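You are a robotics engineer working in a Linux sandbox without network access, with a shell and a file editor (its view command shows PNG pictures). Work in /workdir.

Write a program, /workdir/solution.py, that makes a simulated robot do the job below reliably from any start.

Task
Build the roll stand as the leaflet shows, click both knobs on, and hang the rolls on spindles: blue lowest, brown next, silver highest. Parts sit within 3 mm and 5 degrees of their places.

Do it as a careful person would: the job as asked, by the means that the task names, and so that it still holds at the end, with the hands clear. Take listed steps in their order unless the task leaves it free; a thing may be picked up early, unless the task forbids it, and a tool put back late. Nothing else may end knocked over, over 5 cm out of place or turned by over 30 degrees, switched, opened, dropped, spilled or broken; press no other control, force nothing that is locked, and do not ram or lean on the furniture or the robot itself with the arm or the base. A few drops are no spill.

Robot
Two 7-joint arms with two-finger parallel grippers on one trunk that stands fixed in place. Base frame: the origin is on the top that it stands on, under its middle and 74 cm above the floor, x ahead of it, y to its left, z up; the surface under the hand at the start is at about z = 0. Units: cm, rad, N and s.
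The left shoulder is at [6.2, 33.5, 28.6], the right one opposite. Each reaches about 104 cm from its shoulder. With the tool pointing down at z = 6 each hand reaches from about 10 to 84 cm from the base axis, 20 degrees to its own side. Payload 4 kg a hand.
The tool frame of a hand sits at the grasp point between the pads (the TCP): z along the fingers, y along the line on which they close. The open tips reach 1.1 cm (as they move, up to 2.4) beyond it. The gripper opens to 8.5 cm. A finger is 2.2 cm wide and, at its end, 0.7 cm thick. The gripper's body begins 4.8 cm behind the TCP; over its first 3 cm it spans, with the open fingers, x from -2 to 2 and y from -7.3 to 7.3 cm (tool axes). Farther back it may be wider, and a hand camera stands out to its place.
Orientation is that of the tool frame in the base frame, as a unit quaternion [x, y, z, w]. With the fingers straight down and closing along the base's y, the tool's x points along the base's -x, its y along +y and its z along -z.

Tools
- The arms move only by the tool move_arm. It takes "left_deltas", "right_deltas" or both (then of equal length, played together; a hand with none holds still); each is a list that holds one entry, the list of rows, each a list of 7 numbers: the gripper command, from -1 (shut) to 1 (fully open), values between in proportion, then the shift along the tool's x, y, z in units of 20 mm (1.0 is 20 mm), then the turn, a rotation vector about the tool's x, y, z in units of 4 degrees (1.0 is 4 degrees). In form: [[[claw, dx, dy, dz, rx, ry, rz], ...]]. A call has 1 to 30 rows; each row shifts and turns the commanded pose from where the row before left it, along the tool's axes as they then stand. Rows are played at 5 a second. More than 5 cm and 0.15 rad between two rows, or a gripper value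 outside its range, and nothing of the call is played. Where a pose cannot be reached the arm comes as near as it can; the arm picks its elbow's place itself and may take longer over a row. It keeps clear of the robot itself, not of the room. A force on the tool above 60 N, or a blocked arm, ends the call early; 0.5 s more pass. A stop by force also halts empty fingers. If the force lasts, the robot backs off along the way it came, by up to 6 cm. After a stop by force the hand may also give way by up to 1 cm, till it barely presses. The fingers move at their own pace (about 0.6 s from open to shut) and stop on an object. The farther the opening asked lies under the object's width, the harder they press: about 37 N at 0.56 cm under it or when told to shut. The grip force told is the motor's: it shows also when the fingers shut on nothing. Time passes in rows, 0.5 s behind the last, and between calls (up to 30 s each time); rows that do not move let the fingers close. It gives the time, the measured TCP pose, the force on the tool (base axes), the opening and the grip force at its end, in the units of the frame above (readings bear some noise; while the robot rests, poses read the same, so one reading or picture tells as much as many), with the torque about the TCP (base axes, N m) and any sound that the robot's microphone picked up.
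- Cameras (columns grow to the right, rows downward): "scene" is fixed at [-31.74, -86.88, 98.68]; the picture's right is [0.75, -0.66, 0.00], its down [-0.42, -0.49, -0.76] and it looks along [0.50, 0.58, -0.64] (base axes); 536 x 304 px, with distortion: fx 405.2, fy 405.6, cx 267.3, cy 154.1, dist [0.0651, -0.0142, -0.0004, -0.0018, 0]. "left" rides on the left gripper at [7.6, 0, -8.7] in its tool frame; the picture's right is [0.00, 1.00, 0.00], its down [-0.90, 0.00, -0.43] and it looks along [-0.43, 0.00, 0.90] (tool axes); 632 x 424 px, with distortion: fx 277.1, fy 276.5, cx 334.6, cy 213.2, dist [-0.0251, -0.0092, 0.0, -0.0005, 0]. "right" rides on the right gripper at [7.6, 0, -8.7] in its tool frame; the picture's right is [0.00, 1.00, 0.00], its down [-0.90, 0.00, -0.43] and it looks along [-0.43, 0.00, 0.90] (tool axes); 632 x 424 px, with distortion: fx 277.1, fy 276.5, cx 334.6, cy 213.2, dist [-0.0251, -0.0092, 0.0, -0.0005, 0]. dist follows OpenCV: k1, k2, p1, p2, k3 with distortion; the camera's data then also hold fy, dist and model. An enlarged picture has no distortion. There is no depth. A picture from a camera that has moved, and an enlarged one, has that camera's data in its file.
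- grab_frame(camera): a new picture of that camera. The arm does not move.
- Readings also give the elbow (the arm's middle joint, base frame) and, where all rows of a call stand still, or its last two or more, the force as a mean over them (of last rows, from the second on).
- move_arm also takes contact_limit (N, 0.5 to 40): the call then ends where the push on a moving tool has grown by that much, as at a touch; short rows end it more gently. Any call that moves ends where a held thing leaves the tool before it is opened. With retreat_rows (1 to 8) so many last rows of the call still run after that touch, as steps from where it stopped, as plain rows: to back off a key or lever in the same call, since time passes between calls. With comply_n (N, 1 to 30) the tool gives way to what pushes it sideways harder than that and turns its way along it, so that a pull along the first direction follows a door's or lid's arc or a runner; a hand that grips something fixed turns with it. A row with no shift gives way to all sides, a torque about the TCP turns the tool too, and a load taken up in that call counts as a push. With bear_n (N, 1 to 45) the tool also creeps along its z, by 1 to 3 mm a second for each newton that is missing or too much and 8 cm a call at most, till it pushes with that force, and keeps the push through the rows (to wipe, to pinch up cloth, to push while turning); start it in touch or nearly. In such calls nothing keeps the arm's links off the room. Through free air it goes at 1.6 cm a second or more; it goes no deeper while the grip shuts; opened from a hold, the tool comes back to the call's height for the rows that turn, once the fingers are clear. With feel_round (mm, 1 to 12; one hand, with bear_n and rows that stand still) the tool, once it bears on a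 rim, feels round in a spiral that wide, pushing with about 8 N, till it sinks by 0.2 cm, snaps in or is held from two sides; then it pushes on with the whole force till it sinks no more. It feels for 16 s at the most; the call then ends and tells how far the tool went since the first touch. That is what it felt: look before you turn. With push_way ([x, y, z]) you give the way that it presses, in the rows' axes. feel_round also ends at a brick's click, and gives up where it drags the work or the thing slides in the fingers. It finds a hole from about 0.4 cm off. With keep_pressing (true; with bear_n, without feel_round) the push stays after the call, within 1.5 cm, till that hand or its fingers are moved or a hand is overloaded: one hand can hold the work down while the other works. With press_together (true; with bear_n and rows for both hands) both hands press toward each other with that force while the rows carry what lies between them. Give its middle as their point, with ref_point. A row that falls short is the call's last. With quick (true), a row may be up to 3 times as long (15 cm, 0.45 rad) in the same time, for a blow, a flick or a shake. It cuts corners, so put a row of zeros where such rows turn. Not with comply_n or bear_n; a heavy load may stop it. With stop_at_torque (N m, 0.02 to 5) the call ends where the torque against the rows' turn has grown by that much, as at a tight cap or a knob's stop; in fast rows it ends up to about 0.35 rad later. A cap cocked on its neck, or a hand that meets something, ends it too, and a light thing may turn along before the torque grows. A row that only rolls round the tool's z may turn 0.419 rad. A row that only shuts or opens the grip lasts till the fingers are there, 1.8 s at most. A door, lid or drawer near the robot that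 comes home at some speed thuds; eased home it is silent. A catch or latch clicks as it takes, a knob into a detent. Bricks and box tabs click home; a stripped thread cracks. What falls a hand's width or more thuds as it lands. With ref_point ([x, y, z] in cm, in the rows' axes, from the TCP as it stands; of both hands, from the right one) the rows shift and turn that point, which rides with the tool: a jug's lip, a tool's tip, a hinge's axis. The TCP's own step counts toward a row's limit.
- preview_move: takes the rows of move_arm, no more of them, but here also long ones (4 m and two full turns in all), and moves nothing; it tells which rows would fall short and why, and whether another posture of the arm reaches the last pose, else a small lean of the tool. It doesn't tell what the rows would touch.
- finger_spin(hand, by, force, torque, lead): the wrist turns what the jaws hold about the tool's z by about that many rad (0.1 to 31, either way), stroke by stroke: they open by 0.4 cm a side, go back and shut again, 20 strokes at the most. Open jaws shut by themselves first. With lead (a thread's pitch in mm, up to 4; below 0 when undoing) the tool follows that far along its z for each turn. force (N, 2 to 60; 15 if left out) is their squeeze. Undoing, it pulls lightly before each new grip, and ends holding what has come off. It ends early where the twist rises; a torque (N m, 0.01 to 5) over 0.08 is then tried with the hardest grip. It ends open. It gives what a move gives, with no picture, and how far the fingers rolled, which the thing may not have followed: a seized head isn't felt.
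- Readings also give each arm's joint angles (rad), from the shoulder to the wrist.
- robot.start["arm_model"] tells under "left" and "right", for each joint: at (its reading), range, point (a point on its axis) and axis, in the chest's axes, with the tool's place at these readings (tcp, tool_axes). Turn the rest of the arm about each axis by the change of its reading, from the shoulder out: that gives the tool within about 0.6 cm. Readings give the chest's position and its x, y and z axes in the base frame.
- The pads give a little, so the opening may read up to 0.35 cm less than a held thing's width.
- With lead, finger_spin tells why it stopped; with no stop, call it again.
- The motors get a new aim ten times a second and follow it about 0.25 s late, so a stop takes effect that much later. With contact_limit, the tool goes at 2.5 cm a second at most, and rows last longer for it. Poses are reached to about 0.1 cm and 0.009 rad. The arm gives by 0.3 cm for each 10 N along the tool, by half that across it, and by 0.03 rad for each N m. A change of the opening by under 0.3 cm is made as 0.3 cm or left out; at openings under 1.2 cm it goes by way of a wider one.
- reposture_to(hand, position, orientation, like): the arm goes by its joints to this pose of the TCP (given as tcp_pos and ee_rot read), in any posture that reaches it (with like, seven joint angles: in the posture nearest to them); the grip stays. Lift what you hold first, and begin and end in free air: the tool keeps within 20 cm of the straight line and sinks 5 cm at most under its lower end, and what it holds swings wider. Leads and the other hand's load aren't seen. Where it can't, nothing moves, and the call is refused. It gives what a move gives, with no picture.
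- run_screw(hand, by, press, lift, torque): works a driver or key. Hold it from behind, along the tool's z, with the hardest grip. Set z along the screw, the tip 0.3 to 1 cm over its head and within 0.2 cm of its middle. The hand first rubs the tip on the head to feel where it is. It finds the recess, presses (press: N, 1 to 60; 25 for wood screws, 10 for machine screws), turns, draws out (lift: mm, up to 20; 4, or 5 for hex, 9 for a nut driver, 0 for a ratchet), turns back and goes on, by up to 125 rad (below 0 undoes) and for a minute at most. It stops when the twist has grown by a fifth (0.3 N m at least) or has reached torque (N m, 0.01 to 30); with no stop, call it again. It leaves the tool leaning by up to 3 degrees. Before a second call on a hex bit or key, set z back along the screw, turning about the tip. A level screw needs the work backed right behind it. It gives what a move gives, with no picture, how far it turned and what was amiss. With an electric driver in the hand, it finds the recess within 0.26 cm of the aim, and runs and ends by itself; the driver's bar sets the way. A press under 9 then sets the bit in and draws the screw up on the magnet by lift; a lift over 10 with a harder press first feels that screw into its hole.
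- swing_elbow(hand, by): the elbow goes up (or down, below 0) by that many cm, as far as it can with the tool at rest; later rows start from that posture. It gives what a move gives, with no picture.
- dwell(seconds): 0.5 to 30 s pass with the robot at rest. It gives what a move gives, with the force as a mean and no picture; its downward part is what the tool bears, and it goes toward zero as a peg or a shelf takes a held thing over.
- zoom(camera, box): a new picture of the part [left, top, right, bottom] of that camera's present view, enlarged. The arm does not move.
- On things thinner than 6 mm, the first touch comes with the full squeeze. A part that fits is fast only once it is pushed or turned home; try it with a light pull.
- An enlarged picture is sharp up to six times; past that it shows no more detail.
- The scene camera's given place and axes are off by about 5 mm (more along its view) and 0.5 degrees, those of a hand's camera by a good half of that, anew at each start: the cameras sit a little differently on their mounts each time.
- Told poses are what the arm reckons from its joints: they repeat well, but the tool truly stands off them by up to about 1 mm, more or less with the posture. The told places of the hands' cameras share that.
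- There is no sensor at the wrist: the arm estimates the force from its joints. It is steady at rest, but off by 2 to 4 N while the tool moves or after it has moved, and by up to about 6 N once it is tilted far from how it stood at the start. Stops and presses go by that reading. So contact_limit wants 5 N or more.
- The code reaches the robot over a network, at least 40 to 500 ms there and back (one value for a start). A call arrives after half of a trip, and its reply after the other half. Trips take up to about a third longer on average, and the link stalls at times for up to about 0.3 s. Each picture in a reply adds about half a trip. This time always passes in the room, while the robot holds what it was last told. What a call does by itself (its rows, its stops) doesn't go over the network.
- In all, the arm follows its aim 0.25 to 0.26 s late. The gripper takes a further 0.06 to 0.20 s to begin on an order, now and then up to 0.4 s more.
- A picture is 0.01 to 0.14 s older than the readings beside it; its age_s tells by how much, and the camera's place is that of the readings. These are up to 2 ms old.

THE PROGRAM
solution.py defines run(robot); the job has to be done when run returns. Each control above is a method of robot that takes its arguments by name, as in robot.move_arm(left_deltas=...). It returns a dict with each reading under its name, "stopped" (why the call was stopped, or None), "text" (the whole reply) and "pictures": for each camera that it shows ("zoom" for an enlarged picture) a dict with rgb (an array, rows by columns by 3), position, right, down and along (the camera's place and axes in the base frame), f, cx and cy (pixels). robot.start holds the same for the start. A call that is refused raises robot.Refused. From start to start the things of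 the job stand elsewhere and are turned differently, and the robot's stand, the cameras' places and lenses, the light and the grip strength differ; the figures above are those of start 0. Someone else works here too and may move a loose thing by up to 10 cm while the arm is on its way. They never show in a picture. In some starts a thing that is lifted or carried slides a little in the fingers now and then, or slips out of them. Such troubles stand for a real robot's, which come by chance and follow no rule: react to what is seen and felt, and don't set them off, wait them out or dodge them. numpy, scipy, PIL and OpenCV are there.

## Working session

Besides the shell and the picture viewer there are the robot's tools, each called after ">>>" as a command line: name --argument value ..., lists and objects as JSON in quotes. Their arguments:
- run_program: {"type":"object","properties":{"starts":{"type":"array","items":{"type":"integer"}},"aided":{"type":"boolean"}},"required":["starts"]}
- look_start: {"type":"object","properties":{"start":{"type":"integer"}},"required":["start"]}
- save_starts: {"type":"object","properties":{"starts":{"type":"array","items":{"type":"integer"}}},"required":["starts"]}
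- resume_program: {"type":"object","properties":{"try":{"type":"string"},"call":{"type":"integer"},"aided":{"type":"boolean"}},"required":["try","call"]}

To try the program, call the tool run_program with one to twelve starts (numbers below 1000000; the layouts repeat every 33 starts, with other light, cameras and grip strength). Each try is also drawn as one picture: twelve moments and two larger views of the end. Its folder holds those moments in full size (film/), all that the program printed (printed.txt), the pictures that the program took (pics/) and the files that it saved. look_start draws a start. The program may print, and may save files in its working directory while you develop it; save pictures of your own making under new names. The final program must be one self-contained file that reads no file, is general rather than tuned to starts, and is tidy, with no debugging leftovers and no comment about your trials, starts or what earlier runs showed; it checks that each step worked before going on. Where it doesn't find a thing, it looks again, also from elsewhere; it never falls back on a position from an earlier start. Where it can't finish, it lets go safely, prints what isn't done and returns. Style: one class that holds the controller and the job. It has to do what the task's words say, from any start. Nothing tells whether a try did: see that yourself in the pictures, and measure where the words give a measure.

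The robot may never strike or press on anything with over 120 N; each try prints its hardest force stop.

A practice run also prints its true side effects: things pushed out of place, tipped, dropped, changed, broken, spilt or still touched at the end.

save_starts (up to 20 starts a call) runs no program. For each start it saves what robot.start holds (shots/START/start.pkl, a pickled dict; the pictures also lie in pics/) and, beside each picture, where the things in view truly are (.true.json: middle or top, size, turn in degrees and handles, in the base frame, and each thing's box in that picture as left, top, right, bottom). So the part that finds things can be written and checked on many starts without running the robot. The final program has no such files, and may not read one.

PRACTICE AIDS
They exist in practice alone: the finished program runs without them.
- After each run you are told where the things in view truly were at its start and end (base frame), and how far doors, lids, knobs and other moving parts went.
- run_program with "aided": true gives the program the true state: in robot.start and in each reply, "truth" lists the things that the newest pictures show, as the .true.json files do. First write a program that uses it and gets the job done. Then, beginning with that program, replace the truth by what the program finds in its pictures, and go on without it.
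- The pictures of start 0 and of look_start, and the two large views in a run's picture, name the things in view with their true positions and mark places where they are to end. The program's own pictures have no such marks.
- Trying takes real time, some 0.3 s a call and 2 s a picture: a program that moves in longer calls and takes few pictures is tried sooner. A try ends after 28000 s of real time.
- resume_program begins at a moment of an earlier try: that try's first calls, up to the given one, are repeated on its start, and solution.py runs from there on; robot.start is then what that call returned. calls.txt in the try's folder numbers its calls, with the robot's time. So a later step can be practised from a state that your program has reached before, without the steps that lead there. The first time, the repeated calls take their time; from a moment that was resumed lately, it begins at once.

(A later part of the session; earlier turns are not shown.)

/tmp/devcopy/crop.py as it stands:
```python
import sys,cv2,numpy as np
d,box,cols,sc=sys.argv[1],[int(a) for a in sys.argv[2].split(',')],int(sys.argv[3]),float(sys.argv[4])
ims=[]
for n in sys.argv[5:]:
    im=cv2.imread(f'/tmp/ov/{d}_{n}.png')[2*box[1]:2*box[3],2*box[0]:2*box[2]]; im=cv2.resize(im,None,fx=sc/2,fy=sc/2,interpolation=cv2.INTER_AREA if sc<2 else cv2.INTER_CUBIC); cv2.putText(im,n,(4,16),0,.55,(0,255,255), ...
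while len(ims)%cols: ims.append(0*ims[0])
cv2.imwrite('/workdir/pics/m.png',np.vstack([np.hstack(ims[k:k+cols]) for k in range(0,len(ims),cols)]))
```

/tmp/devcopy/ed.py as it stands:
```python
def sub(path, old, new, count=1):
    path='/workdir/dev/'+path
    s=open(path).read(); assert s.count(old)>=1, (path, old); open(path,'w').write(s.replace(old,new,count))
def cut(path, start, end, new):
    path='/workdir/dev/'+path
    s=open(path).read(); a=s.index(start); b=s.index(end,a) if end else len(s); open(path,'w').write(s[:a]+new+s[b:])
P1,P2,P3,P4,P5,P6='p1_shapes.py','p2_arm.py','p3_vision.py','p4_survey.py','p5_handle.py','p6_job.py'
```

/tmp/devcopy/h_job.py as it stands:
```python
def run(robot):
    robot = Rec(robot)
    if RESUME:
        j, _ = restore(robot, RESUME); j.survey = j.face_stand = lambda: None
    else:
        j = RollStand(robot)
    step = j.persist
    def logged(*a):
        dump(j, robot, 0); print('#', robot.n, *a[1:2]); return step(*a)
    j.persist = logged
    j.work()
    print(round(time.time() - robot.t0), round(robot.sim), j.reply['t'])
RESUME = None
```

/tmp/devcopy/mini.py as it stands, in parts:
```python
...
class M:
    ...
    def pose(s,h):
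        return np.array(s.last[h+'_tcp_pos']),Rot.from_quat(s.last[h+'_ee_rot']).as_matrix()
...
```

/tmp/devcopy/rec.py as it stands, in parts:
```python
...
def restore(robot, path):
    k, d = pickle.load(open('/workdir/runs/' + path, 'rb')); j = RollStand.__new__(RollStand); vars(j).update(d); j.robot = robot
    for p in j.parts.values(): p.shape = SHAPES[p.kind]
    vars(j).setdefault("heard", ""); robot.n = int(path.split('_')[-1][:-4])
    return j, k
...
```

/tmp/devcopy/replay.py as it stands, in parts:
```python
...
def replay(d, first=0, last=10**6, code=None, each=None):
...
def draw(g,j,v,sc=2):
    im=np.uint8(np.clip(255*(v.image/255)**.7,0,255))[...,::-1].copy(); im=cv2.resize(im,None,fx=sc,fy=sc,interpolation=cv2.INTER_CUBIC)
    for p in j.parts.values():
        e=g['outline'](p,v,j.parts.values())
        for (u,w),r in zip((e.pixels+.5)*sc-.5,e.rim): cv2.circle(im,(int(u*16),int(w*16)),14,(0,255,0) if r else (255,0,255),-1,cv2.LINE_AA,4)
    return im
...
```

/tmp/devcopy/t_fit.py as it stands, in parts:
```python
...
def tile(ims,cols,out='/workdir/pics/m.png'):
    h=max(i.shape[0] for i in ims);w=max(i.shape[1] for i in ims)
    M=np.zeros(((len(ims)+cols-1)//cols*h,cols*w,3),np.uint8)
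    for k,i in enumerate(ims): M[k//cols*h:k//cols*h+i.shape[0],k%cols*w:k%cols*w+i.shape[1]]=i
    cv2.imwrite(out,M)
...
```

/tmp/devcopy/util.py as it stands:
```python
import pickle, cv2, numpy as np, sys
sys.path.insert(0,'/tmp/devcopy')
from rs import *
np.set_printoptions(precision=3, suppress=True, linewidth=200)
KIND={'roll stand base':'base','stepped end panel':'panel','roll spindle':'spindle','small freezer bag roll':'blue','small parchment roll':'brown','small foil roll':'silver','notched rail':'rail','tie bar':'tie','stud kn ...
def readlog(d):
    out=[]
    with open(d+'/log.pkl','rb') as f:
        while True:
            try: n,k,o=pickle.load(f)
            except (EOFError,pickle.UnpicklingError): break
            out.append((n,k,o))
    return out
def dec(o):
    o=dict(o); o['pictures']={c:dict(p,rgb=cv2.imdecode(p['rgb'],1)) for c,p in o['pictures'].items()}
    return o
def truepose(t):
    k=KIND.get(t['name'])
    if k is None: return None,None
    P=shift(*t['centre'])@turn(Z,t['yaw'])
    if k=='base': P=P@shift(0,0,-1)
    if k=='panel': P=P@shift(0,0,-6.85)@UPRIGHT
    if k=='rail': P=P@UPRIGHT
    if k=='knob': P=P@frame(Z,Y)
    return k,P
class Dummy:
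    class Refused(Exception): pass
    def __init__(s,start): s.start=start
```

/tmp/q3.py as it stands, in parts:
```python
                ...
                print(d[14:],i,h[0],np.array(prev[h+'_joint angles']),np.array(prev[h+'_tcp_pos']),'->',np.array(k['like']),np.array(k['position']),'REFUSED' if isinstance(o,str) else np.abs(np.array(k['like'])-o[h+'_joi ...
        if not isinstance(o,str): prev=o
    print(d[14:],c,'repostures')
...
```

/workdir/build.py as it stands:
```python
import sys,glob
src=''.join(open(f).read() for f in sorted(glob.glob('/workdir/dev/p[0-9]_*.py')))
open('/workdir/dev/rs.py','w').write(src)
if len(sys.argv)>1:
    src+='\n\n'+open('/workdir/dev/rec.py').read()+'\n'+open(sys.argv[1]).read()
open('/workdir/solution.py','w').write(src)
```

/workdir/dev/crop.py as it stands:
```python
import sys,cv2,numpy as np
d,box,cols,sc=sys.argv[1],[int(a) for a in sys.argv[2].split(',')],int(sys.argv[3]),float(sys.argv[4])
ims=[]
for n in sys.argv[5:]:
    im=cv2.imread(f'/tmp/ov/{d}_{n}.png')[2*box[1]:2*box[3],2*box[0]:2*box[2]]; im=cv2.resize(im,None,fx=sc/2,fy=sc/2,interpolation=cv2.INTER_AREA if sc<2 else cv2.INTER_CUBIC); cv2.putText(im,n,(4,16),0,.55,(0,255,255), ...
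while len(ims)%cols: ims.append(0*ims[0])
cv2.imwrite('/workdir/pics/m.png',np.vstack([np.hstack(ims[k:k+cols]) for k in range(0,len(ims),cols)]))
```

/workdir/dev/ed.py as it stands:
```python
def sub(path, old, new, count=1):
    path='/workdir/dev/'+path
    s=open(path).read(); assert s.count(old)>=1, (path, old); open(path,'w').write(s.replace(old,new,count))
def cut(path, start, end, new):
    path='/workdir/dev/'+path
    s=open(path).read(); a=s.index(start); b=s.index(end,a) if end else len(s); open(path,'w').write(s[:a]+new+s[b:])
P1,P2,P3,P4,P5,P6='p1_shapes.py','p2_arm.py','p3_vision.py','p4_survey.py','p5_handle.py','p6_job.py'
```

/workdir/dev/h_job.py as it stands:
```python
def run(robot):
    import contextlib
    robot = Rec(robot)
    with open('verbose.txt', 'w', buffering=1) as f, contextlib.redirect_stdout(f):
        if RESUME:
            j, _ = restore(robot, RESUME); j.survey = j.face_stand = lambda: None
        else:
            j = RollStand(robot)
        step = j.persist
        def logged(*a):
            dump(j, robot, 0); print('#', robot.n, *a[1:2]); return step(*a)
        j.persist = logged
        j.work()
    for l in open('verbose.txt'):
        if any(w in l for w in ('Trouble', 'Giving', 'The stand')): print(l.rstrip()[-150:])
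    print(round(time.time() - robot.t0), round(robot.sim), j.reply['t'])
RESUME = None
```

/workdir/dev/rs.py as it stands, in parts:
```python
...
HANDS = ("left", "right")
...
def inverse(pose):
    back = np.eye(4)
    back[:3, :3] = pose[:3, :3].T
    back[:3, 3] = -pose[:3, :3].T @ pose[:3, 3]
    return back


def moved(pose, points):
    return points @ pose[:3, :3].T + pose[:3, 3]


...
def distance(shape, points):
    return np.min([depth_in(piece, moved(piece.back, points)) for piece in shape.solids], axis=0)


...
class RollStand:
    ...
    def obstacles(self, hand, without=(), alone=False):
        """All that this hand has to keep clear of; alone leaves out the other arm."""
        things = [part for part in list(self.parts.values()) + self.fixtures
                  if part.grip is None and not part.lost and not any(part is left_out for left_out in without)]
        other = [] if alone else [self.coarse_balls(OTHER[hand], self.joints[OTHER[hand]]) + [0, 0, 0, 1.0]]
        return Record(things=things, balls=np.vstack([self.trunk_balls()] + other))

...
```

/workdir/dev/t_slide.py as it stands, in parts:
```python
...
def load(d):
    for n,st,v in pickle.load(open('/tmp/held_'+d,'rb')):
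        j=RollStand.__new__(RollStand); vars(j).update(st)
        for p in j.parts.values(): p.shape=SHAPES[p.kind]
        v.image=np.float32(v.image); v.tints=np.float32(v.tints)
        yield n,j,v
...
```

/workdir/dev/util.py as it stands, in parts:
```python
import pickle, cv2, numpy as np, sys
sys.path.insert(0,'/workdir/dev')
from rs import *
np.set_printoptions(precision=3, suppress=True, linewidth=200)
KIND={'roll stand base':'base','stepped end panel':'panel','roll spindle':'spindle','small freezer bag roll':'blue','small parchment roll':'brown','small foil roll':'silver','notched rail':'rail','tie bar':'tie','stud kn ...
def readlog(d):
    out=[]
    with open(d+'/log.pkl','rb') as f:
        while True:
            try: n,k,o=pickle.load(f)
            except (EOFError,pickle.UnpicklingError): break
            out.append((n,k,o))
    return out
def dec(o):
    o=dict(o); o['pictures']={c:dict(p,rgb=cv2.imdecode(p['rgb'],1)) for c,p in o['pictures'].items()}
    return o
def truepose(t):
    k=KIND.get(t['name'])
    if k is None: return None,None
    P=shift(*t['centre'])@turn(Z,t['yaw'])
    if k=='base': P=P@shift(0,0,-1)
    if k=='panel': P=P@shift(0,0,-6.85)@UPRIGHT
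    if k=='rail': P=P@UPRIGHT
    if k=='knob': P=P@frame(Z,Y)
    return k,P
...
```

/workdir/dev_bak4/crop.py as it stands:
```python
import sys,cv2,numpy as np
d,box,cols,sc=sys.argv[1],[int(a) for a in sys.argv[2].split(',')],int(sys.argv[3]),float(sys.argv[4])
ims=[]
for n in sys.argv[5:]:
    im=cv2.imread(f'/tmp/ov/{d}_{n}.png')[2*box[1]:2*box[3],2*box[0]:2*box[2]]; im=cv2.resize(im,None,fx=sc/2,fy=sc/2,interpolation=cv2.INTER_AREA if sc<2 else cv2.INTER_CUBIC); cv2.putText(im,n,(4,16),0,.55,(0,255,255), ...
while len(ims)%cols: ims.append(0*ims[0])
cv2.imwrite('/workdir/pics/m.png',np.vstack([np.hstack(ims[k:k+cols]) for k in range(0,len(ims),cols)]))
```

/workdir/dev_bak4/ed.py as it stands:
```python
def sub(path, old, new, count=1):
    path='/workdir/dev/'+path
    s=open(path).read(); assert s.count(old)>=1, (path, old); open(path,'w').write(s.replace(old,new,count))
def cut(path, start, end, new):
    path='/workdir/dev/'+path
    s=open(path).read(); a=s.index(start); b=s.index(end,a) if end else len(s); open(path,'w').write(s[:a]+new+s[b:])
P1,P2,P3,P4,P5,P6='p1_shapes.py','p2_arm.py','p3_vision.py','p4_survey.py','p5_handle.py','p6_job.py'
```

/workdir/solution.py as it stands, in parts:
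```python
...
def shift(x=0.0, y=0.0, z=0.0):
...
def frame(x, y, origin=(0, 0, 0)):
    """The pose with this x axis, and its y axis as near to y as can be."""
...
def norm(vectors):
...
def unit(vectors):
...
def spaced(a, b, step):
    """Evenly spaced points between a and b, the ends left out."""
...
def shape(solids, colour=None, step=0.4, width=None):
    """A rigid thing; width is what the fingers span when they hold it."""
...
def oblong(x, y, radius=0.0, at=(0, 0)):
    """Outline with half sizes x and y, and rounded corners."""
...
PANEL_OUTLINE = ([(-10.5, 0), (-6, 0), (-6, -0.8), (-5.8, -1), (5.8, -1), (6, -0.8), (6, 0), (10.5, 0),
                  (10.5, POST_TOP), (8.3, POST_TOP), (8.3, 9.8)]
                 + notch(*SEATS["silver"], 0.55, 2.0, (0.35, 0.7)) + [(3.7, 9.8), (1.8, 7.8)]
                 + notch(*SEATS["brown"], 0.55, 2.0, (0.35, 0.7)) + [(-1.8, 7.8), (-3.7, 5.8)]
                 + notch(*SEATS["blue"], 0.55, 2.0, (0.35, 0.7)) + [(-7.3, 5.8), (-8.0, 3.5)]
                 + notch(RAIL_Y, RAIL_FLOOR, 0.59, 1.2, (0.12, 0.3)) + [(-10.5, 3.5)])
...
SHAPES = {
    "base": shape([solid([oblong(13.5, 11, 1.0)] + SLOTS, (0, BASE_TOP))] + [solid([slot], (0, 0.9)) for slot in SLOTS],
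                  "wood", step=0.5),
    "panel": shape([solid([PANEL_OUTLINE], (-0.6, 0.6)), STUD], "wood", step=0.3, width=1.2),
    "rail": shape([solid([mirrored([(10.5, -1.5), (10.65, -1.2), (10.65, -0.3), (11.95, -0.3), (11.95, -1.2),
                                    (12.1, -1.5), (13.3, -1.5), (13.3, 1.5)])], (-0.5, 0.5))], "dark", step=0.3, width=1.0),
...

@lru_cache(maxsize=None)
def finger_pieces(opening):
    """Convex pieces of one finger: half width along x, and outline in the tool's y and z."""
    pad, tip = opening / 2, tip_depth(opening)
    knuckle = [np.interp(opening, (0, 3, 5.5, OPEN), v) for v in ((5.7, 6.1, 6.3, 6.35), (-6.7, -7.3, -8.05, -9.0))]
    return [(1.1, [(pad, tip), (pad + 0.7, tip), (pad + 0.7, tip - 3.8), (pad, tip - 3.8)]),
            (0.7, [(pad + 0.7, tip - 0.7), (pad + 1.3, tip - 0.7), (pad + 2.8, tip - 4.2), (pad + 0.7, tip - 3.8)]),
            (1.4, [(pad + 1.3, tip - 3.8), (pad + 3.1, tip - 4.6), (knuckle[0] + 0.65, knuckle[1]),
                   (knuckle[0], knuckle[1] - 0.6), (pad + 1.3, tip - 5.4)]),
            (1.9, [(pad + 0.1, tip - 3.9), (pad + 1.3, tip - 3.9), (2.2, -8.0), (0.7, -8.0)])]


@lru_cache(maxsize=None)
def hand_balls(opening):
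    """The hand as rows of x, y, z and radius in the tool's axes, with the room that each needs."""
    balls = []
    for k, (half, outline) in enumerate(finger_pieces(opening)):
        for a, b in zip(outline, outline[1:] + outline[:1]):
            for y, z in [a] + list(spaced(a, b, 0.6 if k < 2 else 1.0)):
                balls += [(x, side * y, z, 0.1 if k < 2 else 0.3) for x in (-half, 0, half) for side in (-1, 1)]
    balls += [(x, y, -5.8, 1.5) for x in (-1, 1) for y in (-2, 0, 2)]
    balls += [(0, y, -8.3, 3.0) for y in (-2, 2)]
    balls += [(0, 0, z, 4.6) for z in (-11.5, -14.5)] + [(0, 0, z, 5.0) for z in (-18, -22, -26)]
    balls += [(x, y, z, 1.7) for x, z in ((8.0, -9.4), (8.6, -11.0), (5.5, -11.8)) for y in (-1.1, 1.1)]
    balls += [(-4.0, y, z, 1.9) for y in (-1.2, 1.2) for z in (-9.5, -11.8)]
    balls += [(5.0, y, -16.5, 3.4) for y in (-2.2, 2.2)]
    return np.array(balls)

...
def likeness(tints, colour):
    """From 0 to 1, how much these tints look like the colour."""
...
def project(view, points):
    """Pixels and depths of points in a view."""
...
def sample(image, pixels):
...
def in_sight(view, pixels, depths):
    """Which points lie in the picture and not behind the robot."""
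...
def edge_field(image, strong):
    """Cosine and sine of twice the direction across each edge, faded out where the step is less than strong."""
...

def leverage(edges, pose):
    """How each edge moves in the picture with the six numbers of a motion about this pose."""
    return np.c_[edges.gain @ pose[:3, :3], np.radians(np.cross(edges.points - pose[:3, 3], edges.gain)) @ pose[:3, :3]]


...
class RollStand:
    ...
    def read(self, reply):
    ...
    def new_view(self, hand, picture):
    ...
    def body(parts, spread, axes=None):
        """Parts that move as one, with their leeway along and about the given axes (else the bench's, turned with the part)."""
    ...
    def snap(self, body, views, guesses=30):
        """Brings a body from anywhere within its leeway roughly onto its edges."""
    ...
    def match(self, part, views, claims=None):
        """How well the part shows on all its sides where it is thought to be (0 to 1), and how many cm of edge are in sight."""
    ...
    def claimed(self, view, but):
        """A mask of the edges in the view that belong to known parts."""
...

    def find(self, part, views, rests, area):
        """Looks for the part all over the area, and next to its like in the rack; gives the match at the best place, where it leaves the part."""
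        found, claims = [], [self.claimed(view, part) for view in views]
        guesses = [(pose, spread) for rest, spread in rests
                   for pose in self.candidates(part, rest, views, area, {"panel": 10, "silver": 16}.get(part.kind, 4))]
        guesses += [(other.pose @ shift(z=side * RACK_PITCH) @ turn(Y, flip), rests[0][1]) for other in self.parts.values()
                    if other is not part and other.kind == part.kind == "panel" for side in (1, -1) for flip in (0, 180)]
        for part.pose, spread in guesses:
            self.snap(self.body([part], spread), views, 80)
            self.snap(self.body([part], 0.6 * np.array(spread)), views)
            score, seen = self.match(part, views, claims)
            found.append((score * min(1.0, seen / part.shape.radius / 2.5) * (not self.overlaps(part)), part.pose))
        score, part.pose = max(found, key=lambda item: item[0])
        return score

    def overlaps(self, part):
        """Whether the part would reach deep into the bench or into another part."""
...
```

```bash
cd /workdir/dev && sed -i "s/if not isinstance(o,str): prev=o/if not isinstance(o,str) and 'left_joint angles' in o: prev=o/" /tmp/q3.py && python3 /tmp/q3.py | cut -c1-220
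```

```text
020_start104 4 repostures
020_start34 1 repostures
021_start36 35 r [ 0.65 -0.4   0.34  2.15  0.14  1.37 -1.93] [ 22.06 -31.99  30.13] -> [-0.81  0.18 -1.52  2.49  0.09  0.66  1.66] [ 17.77 -20.    14.75] 0.06 other [34. 35. 21.]
021_start36 4 repostures
021_start40 3 repostures
021_start41 3 repostures
021_start53 2 repostures
021_start80 37 r [ 0.84  0.23  0.18  2.5  -0.27  0.53  2.55] [ 19.29 -18.04  10.18] -> [-0.64 -0.16 -1.39  2.5  -0.16  0.57 -0.44] [ 19.95 -17.85  14.89] 0.02 other [37. 56. 21.]
021_start80 1 repostures
021_start83 0 repostures
021_start92 2 repostures
021_start94 4 repostures
022_start113 4 repostures
022_start116 5 repostures
023_start102 7 repostures
023_start103 383 l [ 0.46  0.38 -0.05  2.36  1.85 -0.38 -2.37] [31.95  5.5  11.3 ] -> [ 0.01  0.22 -0.7   1.88  0.69  0.64 -1.25] [51.75  9.98 30.  ] REFUSED other [ 44. -32.  30.]
023_start103 386 l [ 0.66  0.12  0.16  2.11  2.31 -0.15 -2.87] [50.35  4.88 29.93] -> [ 0.68  0.1   0.17  1.94  0.58  0.79 -1.13] [49.57 21.68 30.  ] REFUSED other [ 44. -32.  30.]
023_start103 14 repostures
023_start111 21 l [-1.42 -0.26  0.    2.5   0.16  0.85 -1.29] [ 4.73 48.73 19.  ] -> [-2.32 -0.29 -0.48  2.49 -0.33  0.91  1.54] [ 8.62 48.76 18.98] 0.05 other [ 32. -23.  36.]
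023_start111 333 l [-0.99 -0.66 -1.52  1.61 -0.27  1.78 -2.05] [17.79  8.81 33.11] -> [ 1.31  0.22  0.06  1.64  0.13  1.71 -2.82] [18.   8.8 32.9] REFUSED other [ 22. -32.  30.]
023_start111 16 repostures
023_start118 430 l [ 0.06  0.39 -0.75  1.52  0.09  1.41 -0.87] [35.99  7.67 29.95] -> [ 0.06  0.32  0.05  2.25 -0.81  0.63  2.03] [39.   19.66 13.96] 0.04 other [ 44. -32.  30.]
023_start118 10 repostures
023_start122 3 repostures
023_start129 4 repostures
[[-3.05433, 3.05433], [-2.19911, 2.19911], [-3.05433, 3.05433], [0.03491, 2.53073], [-3.05433, 3.05433], [-2.04204, 2.04204], [-3.05433, 3.05433]]
014_start71/ silver left   (0.20 3.48 4.3)
018_start71/ silver left   (0.33 3.45 9.5)
019_start71/ silver left   (0.33 3.45 9.1)
019_start71/ brown left   (0.33 4.21 5.2)  (0.43 4.15 9.2)
020_start104 silver left   (0.33 3.45 7.7)
020_start104 brown left   (0.33 4.21 4.9)  (0.43 4.16 7.4)  (0.53 4.16 9.8)
020_start104 brown left   (0.33 4.21 5.1)  (0.43 4.16 7.9)
020_start104 blue left   (0.33 4.05 16.1)
020_start104 blue left   (0.33 4.05 16.2)
022_start113 silver left   (0.33 3.35 12.2)
022_start113 brown left   (0.33 4.16 11.5)
022_start113 blue left   (0.33 4.03 18.0)
022_start116 silver left   (0.33 3.44 13.4)
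022_start116 brown left   (0.33 4.14 8.3)
022_start116 blue left   (0.33 4.03 16.9)
023_start103 silver right   (0.33 3.4 5.5)  (0.43 3.37 6.7)  (0.53 3.37 8.5)
023_start103 brown left   (0.33 4.19 3.5)  (0.43 4.16 6.0)  (0.53 4.16 8.6)
023_start103 blue left   (0.33 4.09 18.1)
023_start111 silver left   (0.33 3.44 11.2)
023_start118 silver right   (0.33 3.36 6.3)  (0.43 3.36 8.9)
023_start118 brown left   (0.33 4.15 5.6)  (0.43 4.15 9.3)
023_start118 blue left   (0.33 4.03 18.0)
023_start122 silver right   (0.33 3.49 8.1)
023_start122 brown left   (0.33 4.2 5.2)  (0.43 4.16 8.5)
023_start122 blue left   (0.33 4.16 19.1)
023_start129 silver left   (0.33 3.44 13.0)
023_start129 brown left   (0.33 4.14 6.8)  (0.43 4.14 12.3)
023_start129 blue left   (0.33 4.03 19.4)
```

```bash
cd /workdir/dev && python3 crop.py 023_start111 0,0,632,424 3 1 283 285 287 289 291 293 && cp ../pics/m.png ../pics/m1.png && ls /tmp/ov | grep 023_start102 | sed 's/.*_//' | tr '\n' ' ' && python3 crop.py 023_start102 0,0,632,424 3 1 177 180 182 184 186 188; python3 -c "
import json,glob
for t in json.load(open(sorted(glob.glob('/workdir/shots/5/pics/*scene.true.json'))[0]))['things'][:3] if isinstance(json.load(open(sorted(glob.glob('/workdir/shots/5/pics/*scene.true.json'))[0])),dict) else json.load(open(sorted(glob.glob('/workdir/shots/5/pics/*scene.true.json'))[0]))[:3]: print(t)"; cat util.py
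```

```text
167.png 171.png 177.png 180.png 182.png 184.png 186.png 188.png 190.png 192.png 195.png 197.png 199.png 201.png 203.png 206.png 208.png 210.png 212.png 214.png 216.png 218.png 221.png 223.png 226.png 228.png 230.png 233.png 235.png 237.png 239.png 241.png 243.png 245.png 247.png 250.png 252.png 254.png 256.png 259.png 261.png 263.png 265.png 267.png 269.png 271.png 273.png 276.png 279.png 281.png 283.png {'name': 'roll stand base', 'centre': [36.6, 13.7, 1.0], 'size': [27.0, 22.0, 2.0], 'yaw': -96.0, 'tilt': 0, 'foot_top_z': [0.0, 2.0], 'box': [224, 102, 309, 182]}
{'name': 'stepped end panel', 'centre': [44.5, 45.0, 8.9], 'size': [21.0, 1.2, 15.7], 'yaw': -90.0, 'tilt': 0, 'foot_top_z': [1.0, 16.7], 'box': [202, 64, 242, 98]}
{'name': 'stepped end panel', 'centre': [49.2, 45.0, 8.9], 'size': [21.0, 1.2, 15.7], 'yaw': -90.0, 'tilt': 0, 'foot_top_z': [1.0, 16.7], 'box': [210, 56, 249, 91]}
import pickle, cv2, numpy as np, sys
sys.path.insert(0,'/workdir/dev')
from rs import *
np.set_printoptions(precision=3, suppress=True, linewidth=200)
KIND={'roll stand base':'base','stepped end panel':'panel','roll spindle':'spindle','small freezer bag roll':'blue','small parchment roll':'brown','small foil roll':'silver','notched rail':'rail','tie bar':'tie','stud knob':'knob'}
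def readlog(d):
    out=[]
    with open(d+'/log.pkl','rb') as f:
        while True:
            try: n,k,o=pickle.load(f)
            except (EOFError,pickle.UnpicklingError): break
            out.append((n,k,o))
    return out
def dec(o):
    o=dict(o); o['pictures']={c:dict(p,rgb=cv2.imdecode(p['rgb'],1)) for c,p in o['pictures'].items()}
    return o
def truepose(t):
    k=KIND.get(t['name'])
    if k is None: return None,None
    P=shift(*t['centre'])@turn(Z,t['yaw'])
    if k=='base': P=P@shift(0,0,-1)
    if k=='panel': P=P@shift(0,0,-6.85)@UPRIGHT
    if k=='rail': P=P@UPRIGHT
    if k=='knob': P=P@frame(Z,Y)
    return k,P
class Dummy:
    class Refused(Exception): pass
    def __init__(s,start): s.start=start
```

View /workdir/pics/m1.png

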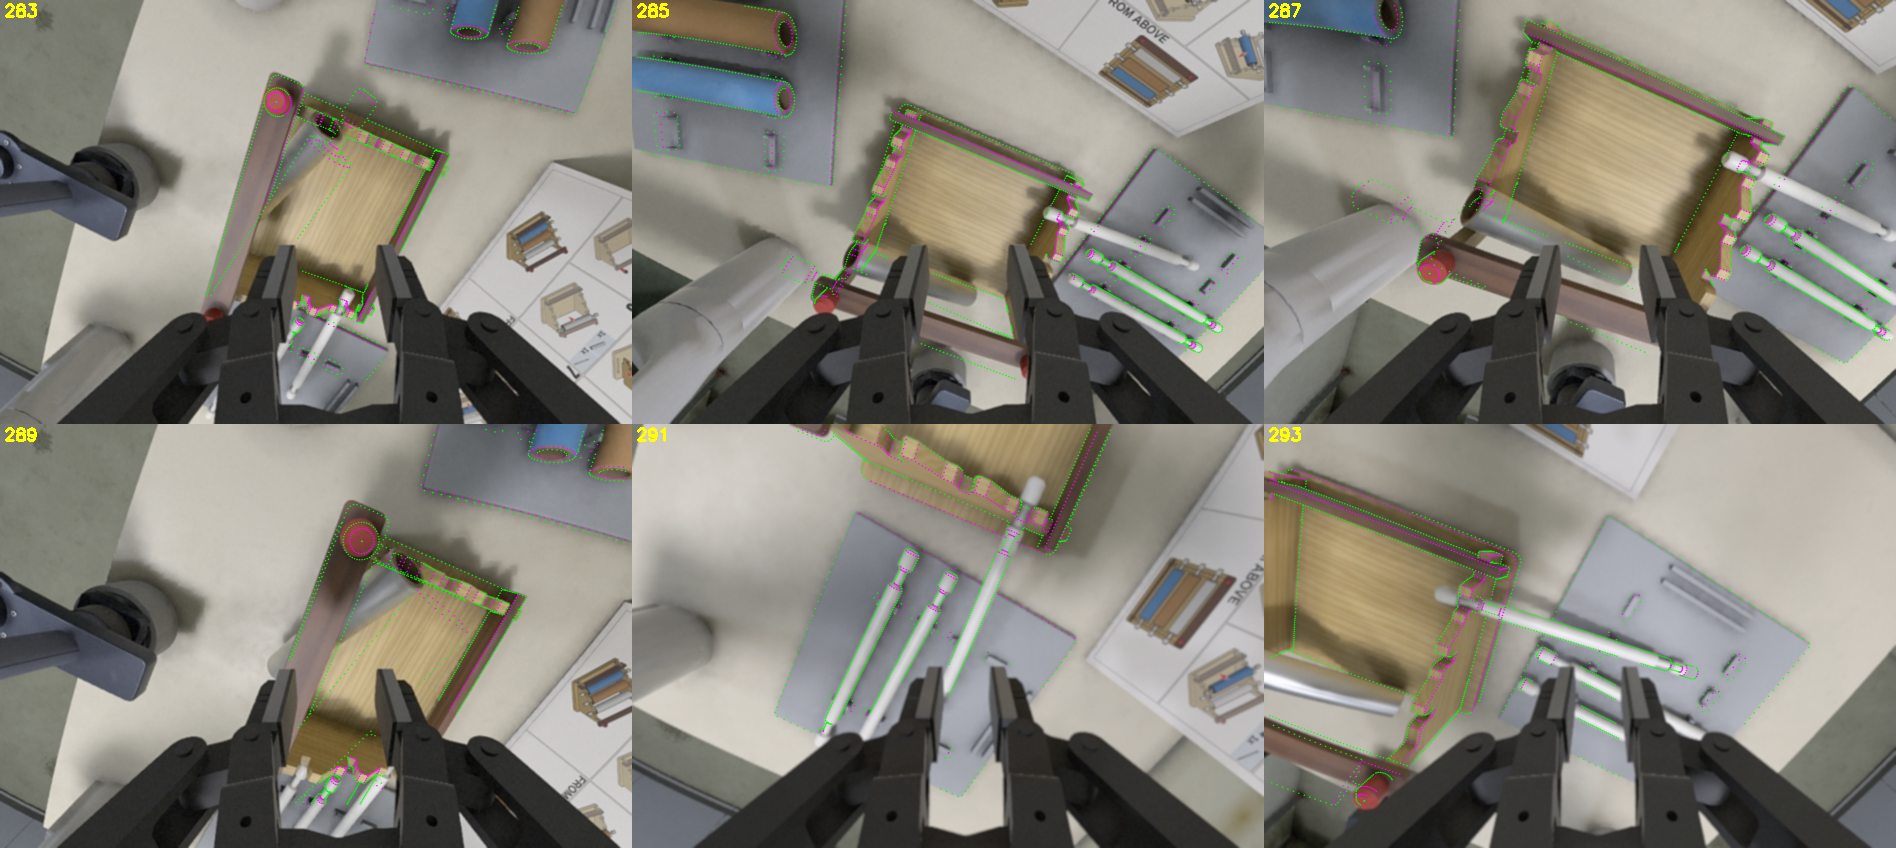

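View /workdir/pics/m.png

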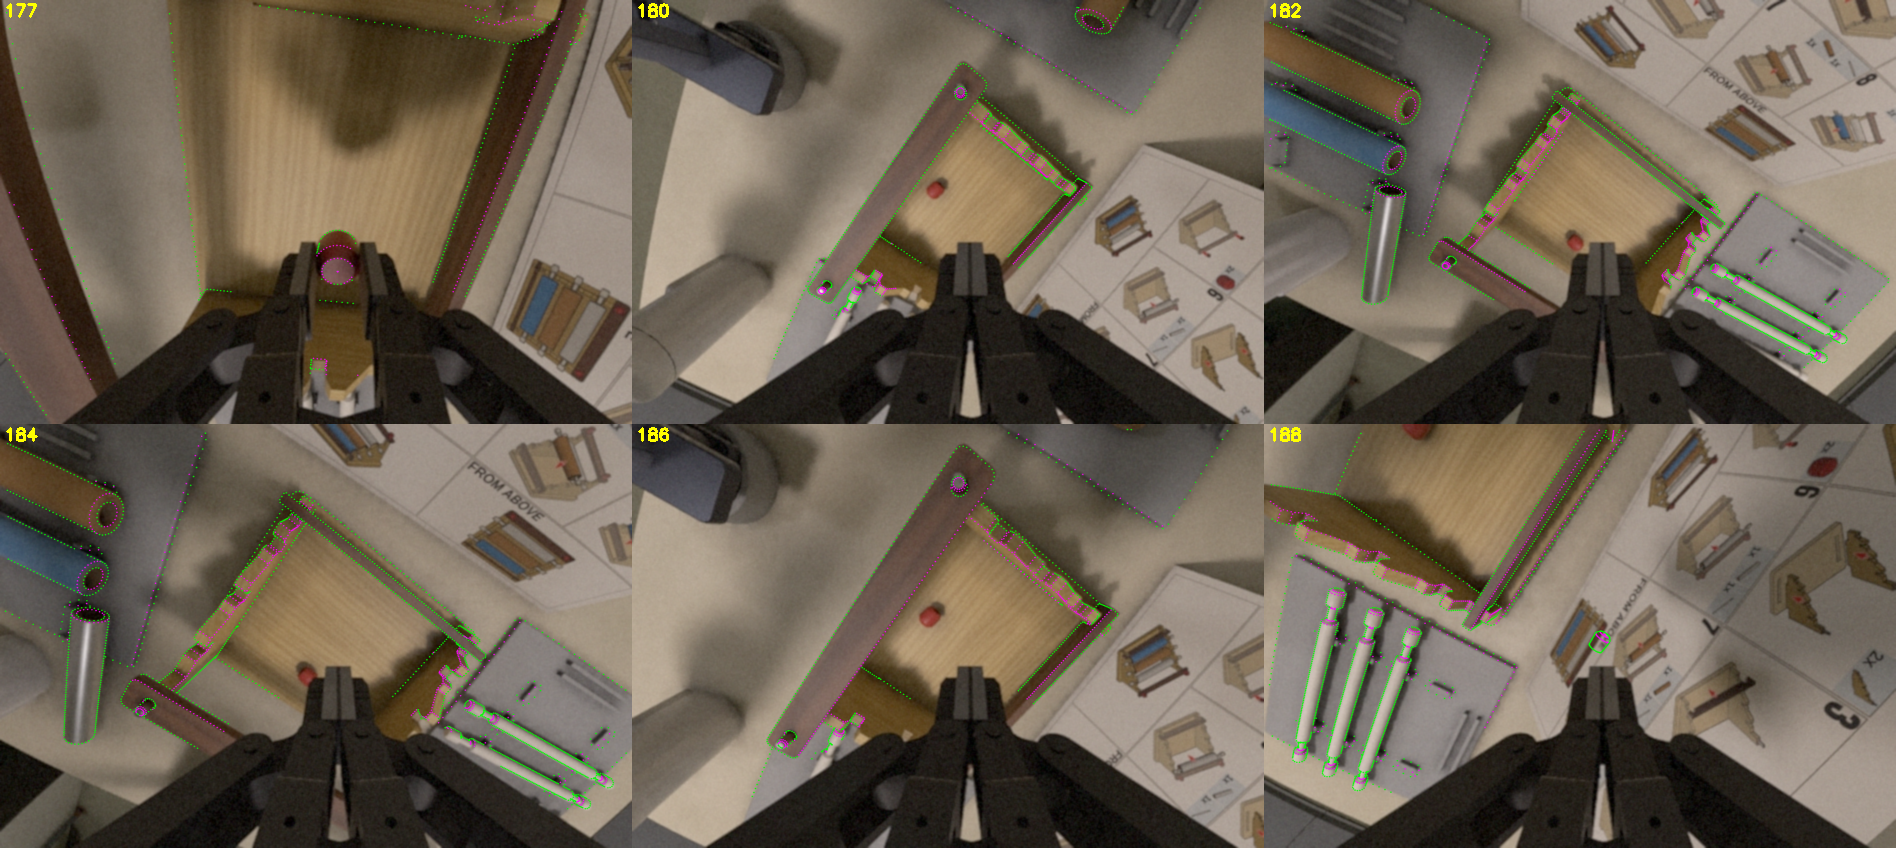

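```bash
cd /workdir && cp -r dev dev_bak5 && cp solution.py dev_bak5/ && cd dev && cat > /tmp/e1.py <<'E'
import sys; sys.path.insert(0,'/workdir/dev')
from ed import *
sub(P1,'''def leverage(edges, pose):''','''@lru_cache(maxsize=None)
def sketch(kind):
    """A part's outline in a few points round its middle, the way it runs at each, and to which of four sides each belongs."""
    part = SHAPES[kind]
    ring = np.array(PANEL_OUTLINE if kind == "panel" else oblong(*part.solids[0].high[:2])) - part.middle[:2]
    points, ways = np.transpose([(point, unit(b - a)) for a, b in zip(ring, np.roll(ring, -1, 0)) if norm(b - a) > 1.5
                                 for point in spaced(a, b, 2.5)], (1, 0, 2))
    return points, ways, np.eye(4)[np.rint(np.arctan2(*ways.T) * 2 / np.pi).astype(int) % 4]


def sketch_match(kind, middles, turns, views, fields):
    """For many poses at once, how well the part's sketch lies on the views' edge fields; a long part shows its flank to any eye."""
    (points, ways, sides), axes = sketch(kind), turns.as_matrix().transpose(0, 2, 1)[:, :2]
    hits, counts = 0.0, 0.0
    for view, field in zip(views, fields):
        if kind != "panel":
            axes[:, 1] = unit(np.cross(middles - view.pose[:3, 3], axes[:, 0]))
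        pixels, depths = project(view, middles[:, None] + points @ axes)
        right, down = unit(project(view, middles[:, None] + (points + 0.2 * ways) @ axes)[0] - pixels).transpose(2, 0, 1)
        seen = in_sight(view, pixels, depths)
        along = np.sum(sample(field, pixels) * np.dstack([down ** 2 - right ** 2, -2 * right * down]), -1)
        hits += np.sqrt((np.clip(along, 0, 1) * seen) @ sides).sum(1)
        counts += np.sqrt(seen @ sides).sum(1)
    return hits / (counts + np.sqrt(sides.sum(0)).sum())


def leverage(edges, pose):''')
sub(P3,'''    def find(self, part, views, rests, area):''','''    def tumbles(self, part, views, claims, area, count):
        """The poses in the area that fit the unclaimed edges best, for a part that may lie any way, at any height."""
        random, many, size = np.random.default_rng(0), 30000, part.shape.radius
        fields = [np.float32(edge_field(view.tints * [2, 2, 1], 0.06) * (1 - cv2.dilate(claim, np.ones((3, 3))))
                             * (0.1 + cv2.dilate(likeness(view.tints, part.shape.colour), np.ones((5, 5))))
                             * (cv2.resize(view.screen, claim.shape[::-1]) > 999)).transpose(1, 2, 0)
                  for view, claim in zip(views, claims)]
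        angles = np.c_[random.uniform(0, 360, many), random.laplace(0, 12, (many, 2)) + [0, 180] * random.integers(2, size=(many, 1))]
        turns = Rotation.from_euler("ZYX", angles, degrees=True)
        lowest = (turns.as_matrix()[:, 2] @ (part.shape.points[::9] - part.shape.middle).T).min(1)
        middles = np.c_[random.uniform(*np.transpose(area), (many, 2)), random.exponential(2.0, many) - lowest]
        for blur, kept in ((7, 500), (7, 400), (5, 300), (5, 200), (3.5, 150), (2.5, 100), (2.5, 60), (1.8, 50), (1.8, count)):
            scores = sketch_match(part.kind, middles, turns, views, [blur * cv2.GaussianBlur(field, (0, 0), blur) for field in fields])
            best = unlike(middles, turns, np.argsort(-scores), blur / 3, size, kept)
            strays = random.normal(size=(2, 30, len(best), 3)) * blur / 7 * np.linspace(0, 1.5, 30)[:, None, None]
            strays[0] += strays[0][..., :1] * size / 6 * turns[best].apply(X)
            middles = (middles[best] + strays[0]).reshape(-1, 3)
            turns = Rotation.from_rotvec(strays[1].reshape(-1, 3) / size * 1.3) * turns[np.tile(best, 30)]
        return [frame(*axes.T[:2], middle) @ shift(*-part.shape.middle) for middle, axes in zip(middles[:count], turns[:count].as_matrix())]

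    def find(self, part, views, rests, area):''')
sub(P1,'''def leverage(edges, pose):''','''def unlike(middles, turns, order, least, size, count):
    """The first so many of the poses in this order that differ from all earlier ones by at least that much, at the middle or the ends."""
    order, kept = order[:20 * count + 2000], []
    middles, ways = middles[order], turns[order].apply(X)
    left = np.ones(len(order), bool)
    while len(kept) < count and left.any():
        k = np.argmax(left)
        kept.append(order[k])
        left &= norm(middles - middles[k]) + size * norm(np.cross(ways, ways[k])) > least
    return np.array(kept)


def leverage(edges, pose):''')
E
python3 /tmp/e1.py && cd .. && python3 build.py dev/h_job.py && cat > dev/t_tumble.py <<'E'
from util import *
import time, replay
exec(open('/workdir/dev/rec.py').read())
def state(run, ck, calls, L=None):
    L=L or readlog('/workdir/runs/'+run)
    j,_=restore(Dummy(dec(L[0][2])), f'{run}/ck_{ck}.pkl'); views=[]
    for c in calls:
        o=dec(L[c][2]); j.read(L[c-1][2] if 'left_tcp_pos' not in o else o); h=L[c][1]['camera']
        views.append(j.new_view(h,o['pictures'][h]))
    return j,views
def sheet(j,views,name,cols=3):
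    g=globals(); ims=[cv2.resize(replay.draw(g,j,v),None,fx=.5,fy=.5,interpolation=cv2.INTER_AREA) for v in views]
    while len(ims)%cols: ims.append(0*ims[0])
    cv2.imwrite('/workdir/pics/'+name,np.vstack([np.hstack(ims[k:k+cols]) for k in range(0,len(ims),cols)]))
def trial(j,views,name,spot,truth):
    p=j.parts[name]; t=time.time(); claims=[j.claimed(v,p) for v in views]
    poses=j.tumbles(p,views,claims,[(a-25,a+25) for a in spot],12); t=time.time()-t; out=[]
    for p.pose in poses:
        first=p.pose
        j.snap(j.body([p],(0.6,0.6,0.6,3,3,2)),views,80); j.snap(j.body([p],(0.4,0.4,0.4,2,2,1)),views)
        s,seen=j.match(p,views,claims); out.append((s*min(1,seen/p.shape.radius/2.5)*(not j.overlaps(p)),p.pose))
        print('  ',first[:3,3].round(1),first[:3,0].round(2),'->',p.pose[:3,3].round(1),p.pose[:3,0].round(2),round(out[-1][0],2),round(seen))
    s,p.pose=max(out,key=lambda o:o[0]); print(name,round(t,1),'s',round(s,2),p.pose[:3,3],'truth',truth)
if __name__=='__main__':
    j,views=state('023_start111',221,[283,285,287,289])
    for n in ('silver','spindle 1'): j.parts[n].pose=shift(0,0,-50)
    trial(j,views,'spindle 1',(24,12),(38.1,-10.5,4.3))
    trial(j,views,'silver',(24,12),(20.6,13,8.7))
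    sheet(j,views,'m1.png',2)
    j,views=state('023_start102',167,[184,186])
    trial(j,views,'knob 2',(32,-3),(26.6,-2.3,3))
E
cd dev && python3 t_tumble.py
```

```text
   [ 38.  -10.7   4.5] [-0.14  0.98  0.15] -> [ 38.1 -10.5   4.4] [-0.14  0.97  0.18] 0.41 211
   [ 38.3 -11.2   4.1] [-0.13  0.98  0.16] -> [ 38.1 -10.5   4.4] [-0.14  0.97  0.18] 0.42 211
   [ 38.7 -14.7   3. ] [-0.13  0.96  0.26] -> [ 38.8 -15.6   3.3] [-0.14  0.97  0.2 ] 0.27 188
   [ 38.1 -10.5   4.5] [-0.14  0.97  0.2 ] -> [ 38.1 -10.5   4.4] [-0.14  0.97  0.18] 0.42 209
   [ 38.7 -15.    3.5] [-0.14  0.97  0.2 ] -> [ 38.7 -14.5   3.6] [-0.14  0.97  0.18] 0.27 193
   [ 37.9 -10.3   5.1] [-0.15  0.98  0.16] -> [ 38.1 -10.5   4.4] [-0.14  0.97  0.18] 0.42 210
   [ 38.6 -14.9   3.4] [ 0.12 -0.97 -0.22] -> [ 38.6 -14.5   3.6] [ 0.14 -0.97 -0.18] 0.28 194
   [ 38.8 -14.3   3.1] [ 0.15 -0.95 -0.27] -> [ 38.7 -14.5   3.6] [ 0.14 -0.97 -0.18] 0.27 193
   [ 38.1 -11.2   4. ] [-0.13  0.98  0.13] -> [ 38.1 -10.5   4.4] [-0.14  0.97  0.18] 0.42 211
   [ 38.2 -11.    4.5] [-0.15  0.98  0.13] -> [ 38.1 -10.5   4.4] [-0.14  0.97  0.18] 0.42 210
   [ 38.8 -14.4   2.8] [ 0.15 -0.94 -0.3 ] -> [ 38.6 -14.4   3.6] [ 0.14 -0.97 -0.18] 0.27 193
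   [ 38.8 -14.7   2.4] [-0.14  0.95  0.29] -> [ 38.7 -14.9   3.5] [-0.14  0.97  0.19] 0.27 196
spindle 1 3.8 s 0.42 [ 38.08 -10.53   4.36] truth (38.1, -10.5, 4.3)
   [-0.4  3.6 -0.4] [0.79 0.03 0.61] -> [ 0.2  2.6 -0.5] [0.79 0.03 0.62] 0.0 152
   [-0.5  3.6 -0.6] [ 0.78 -0.    0.62] -> [-0.6  3.  -1.1] [ 0.77 -0.04  0.63] 0.0 188
   [-0.2  3.5  0. ] [0.79 0.06 0.61] -> [0.6 2.9 0.3] [0.77 0.04 0.63] 0.0 147
   [0.2 4.2 0.7] [0.78 0.06 0.62] -> [0.4 4.3 0.5] [0.78 0.04 0.63] 0.0 139
   [ 0.   3.6 -0.2] [0.77 0.04 0.63] -> [0.6 2.9 0.1] [0.8  0.07 0.6 ] 0.0 145
   [-1.1  2.7 -1.3] [0.81 0.04 0.59] -> [-0.4  2.1 -1.5] [0.78 0.02 0.63] 0.0 164
   [-0.1  3.8  0.2] [0.79 0.03 0.61] -> [ 0.2  3.9 -0.2] [0.79 0.01 0.61] 0.0 157
   [0.6 4.4 1. ] [0.78 0.04 0.62] -> [0.8 3.  0.5] [0.8  0.06 0.6 ] 0.0 148
   [3.9 8.1 8.5] [-0.75 -0.28 -0.59] -> [3.2 8.  8.1] [-0.78 -0.23 -0.59] 0.14 111
   [-1.2  3.1 -1.2] [0.8  0.07 0.6 ] -> [-1.8  2.9 -1.3] [0.79 0.06 0.61] 0.0 140
   [2.2 6.6 5.4] [-0.78 -0.2  -0.6 ] -> [1.9 7.  5.1] [-0.8  -0.19 -0.56] 0.0 121
   [-0.6  3.5 -0.7] [0.78 0.06 0.62] -> [ 0.3  2.7 -0.3] [0.77 0.03 0.64] 0.0 149
silver 3.1 s 0.14 [3.17 8.01 8.15] truth (20.6, 13, 8.7)
   [26.7 -2.5  2.4] [-0.37 -0.2  -0.91] -> [26.7 -2.6  2.8] [-0.43 -0.22 -0.88] 0.31 16
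   [26.6 -4.1 -2.2] [-0.69  0.24  0.69] -> [26.6 -4.1 -2.2] [-0.69  0.24  0.69] 0.0 0
   [26.6 -4.4 -3.6] [0.78 0.04 0.63] -> [26.6 -4.4 -3.6] [0.78 0.04 0.63] 0.0 0
   [26.6 -3.   1.9] [-0.51 -0.17 -0.84] -> [26.7 -2.7  2.5] [-0.48 -0.2  -0.85] 0.0 16
   [26.5 -4.4 -3.6] [ 0.02 -0.99  0.15] -> [26.5 -4.4 -3.6] [ 0.02 -0.99  0.15] 0.0 0
   [26.7 -4.  -2.3] [-0.14 -0.95  0.29] -> [26.7 -4.  -2.3] [-0.14 -0.95  0.29] 0.0 0
   [26.6 -4.3 -3. ] [-0.07  0.98 -0.16] -> [26.6 -4.3 -3. ] [-0.07  0.98 -0.16] 0.0 0
   [26.5 -4.2 -2.8] [-1.    0.01 -0.06] -> [26.5 -4.2 -2.8] [-1.    0.01 -0.06] 0.0 0
   [26.7 -4.1 -2.3] [-1.    0.04 -0.08] -> [26.7 -4.1 -2.3] [-1.    0.04 -0.08] 0.0 0
   [26.4 -2.6  3. ] [-0.52 -0.19 -0.83] -> [26.7 -2.5  2.9] [-0.49 -0.19 -0.85] 0.32 16
   [26.5 -4.2 -3.3] [-0.15 -0.92  0.37] -> [26.5 -4.2 -3.3] [-0.15 -0.92  0.37] 0.0 0
   [26.7 -4.2 -2.9] [ 0.2   0.85 -0.49] -> [26.7 -4.2 -2.9] [ 0.2   0.85 -0.49] 0.0 0
knob 2 1.4 s 0.32 [26.7  -2.55  2.91] truth (26.6, -2.3, 3)
```

```bash
cd /workdir/dev && cat > /tmp/e1.py <<'E'
import sys; sys.path.insert(0,'/workdir/dev')
from ed import *
cut(P3,'''    def tumbles(self''','''    def find(self''','''    def free_space(self, part, area):
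        """A function that tells, to a cm, how far points are from the bench and all else that this part could rest on."""
        low, high = np.c_[np.transpose(area) + [[-15], [15]], (-2, 28)].astype(int)
        cells = np.indices(high - low).transpose(1, 2, 3, 0) + low
        things = self.obstacles(HANDS[0], [part], alone=True).things
        free = np.min([cells @ normal - offset for normal, offset in self.limits]
                      + [norm(cells[..., :2] - arm.points[0, :2]) - 4.8 for arm in self.arms.values()]
                      + [distance(thing.shape, moved(inverse(thing.pose), cells)) for thing in things], 0)
        return lambda points: free[tuple(np.moveaxis(np.clip(np.rint(points).astype(int), low, high - 1) - low, -1, 0))]

    def tumbles(self, part, views, claims, area, count):
        """The poses in the area that fit the unclaimed edges best, for a part that may have come to rest in any way."""
        random, many, size = np.random.default_rng(0), 30000, part.shape.radius
        fields = [np.float32(edge_field(view.tints * [2, 2, 1], 0.06) * (1 - cv2.dilate(claim, np.ones((3, 3))))
                             * (0.1 + cv2.dilate(likeness(view.tints, part.shape.colour), np.ones((5, 5))))
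                             * (cv2.resize(view.screen, claim.shape[::-1]) > 999)).transpose(1, 2, 0)
                  for view, claim in zip(views, claims)]
        free, corners = self.free_space(part, area), random.choice(part.shape.points, 40) - part.shape.middle
        angles = np.c_[random.uniform(0, 360, many), random.laplace(0, 12, (many, 2)) + [0, 180] * random.integers(2, size=(many, 1))]
        turns = Rotation.from_euler("ZYX", angles, degrees=True)
        lowest = np.min(turns.as_matrix()[:, 2] @ corners.T, 1)
        middles = np.c_[random.uniform(*np.transpose(area), (many, 2)), random.exponential(2.0, many) - lowest]
        for blur, kept in ((7, 500), (7, 400), (5, 300), (5, 200), (3.5, 150), (2.5, 100), (2.5, 60), (1.8, 50), (1.8, count)):
            clear = free(middles[:, None] + corners @ turns.as_matrix().transpose(0, 2, 1)).min(1)
            scores = (sketch_match(part.kind, middles, turns, views, [blur * cv2.GaussianBlur(field, (0, 0), blur) for field in fields])
                      / (1 + (np.where(clear < 0, clear, clear / 2) / (1 + blur / 7)) ** 4))
            best = unlike(middles, turns, np.argsort(-scores), max(blur / 2.5, 1.5), size, kept)
            strays = random.normal(size=(2, 30, len(best), 3)) * blur / 7 * np.linspace(0, 1.5, 30)[:, None, None]
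            strays[0] += strays[0][..., :1] * size / 6 * turns[best].apply(X)
            middles = (middles[best] + strays[0]).reshape(-1, 3)
            turns = Rotation.from_rotvec(strays[1].reshape(-1, 3) / size * 1.3) * turns[np.tile(best, 30)]
        return [frame(*axes.T[:2], middle) @ shift(*-part.shape.middle) for middle, axes in zip(middles[:count], turns[:count].as_matrix())]

''')
E
python3 /tmp/e1.py && cd .. && python3 build.py dev/h_job.py && cd dev && python3 t_tumble.py | grep -A14 "^spindle"
```

```text
spindle 1 4.6 s 0.42 [ 38.08 -10.53   4.36] truth (38.1, -10.5, 4.3)
   [3.5 7.3 7.2] [-0.78 -0.22 -0.59] -> [3.1 8.1 8.1] [-0.82 -0.19 -0.55] 0.13 117
   [4.3 8.5 9.5] [-0.73 -0.26 -0.63] -> [4.8 8.7 9.6] [-0.73 -0.22 -0.64] 0.15 95
   [4.3 7.7 8.2] [-0.79 -0.21 -0.58] -> [3.8 8.5 9.1] [-0.8  -0.19 -0.58] 0.13 115
   [4.9 8.4 9.3] [-0.79 -0.2  -0.58] -> [4.6 8.7 9.6] [-0.75 -0.21 -0.62] 0.15 103
   [ 5.2  9.1 11.1] [-0.72 -0.27 -0.63] -> [ 5.3  8.8 10. ] [-0.71 -0.23 -0.67] 0.15 81
   [4.  8.1 8.1] [-0.72 -0.19 -0.66] -> [3.2 8.2 8.2] [-0.73 -0.22 -0.65] 0.17 80
   [ 5.1  9.  10.2] [-0.7  -0.22 -0.68] -> [ 5.8  8.9 10.2] [-0.67 -0.25 -0.69] 0.17 63
   [4.4 8.6 8.9] [-0.68 -0.19 -0.71] -> [3.4 8.2 8.2] [-0.71 -0.24 -0.67] 0.16 68
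   [4.8 8.3 8.9] [-0.74 -0.13 -0.66] -> [4.5 8.7 9.6] [-0.75 -0.21 -0.62] 0.14 104
   [4.2 7.6 7.2] [-0.81 -0.25 -0.53] -> [3.7 7.9 8. ] [-0.82 -0.21 -0.53] 0.11 118
   [4.3 7.4 7.4] [-0.74 -0.1  -0.67] -> [4.9 7.9 7.9] [-0.69 -0.24 -0.68] 0.13 80
   [5.  8.9 9.7] [-0.78 -0.29 -0.56] -> [4.9 8.8 9.8] [-0.76 -0.21 -0.62] 0.15 106
silver 3.5 s 0.17 [ 5.76  8.85 10.21] truth (20.6, 13, 8.7)
   [26.7 -2.4  3. ] [ 0.78 -0.33  0.54] -> [26.4 -2.4  2.8] [ 0.77 -0.24  0.59] 0.26 17
```

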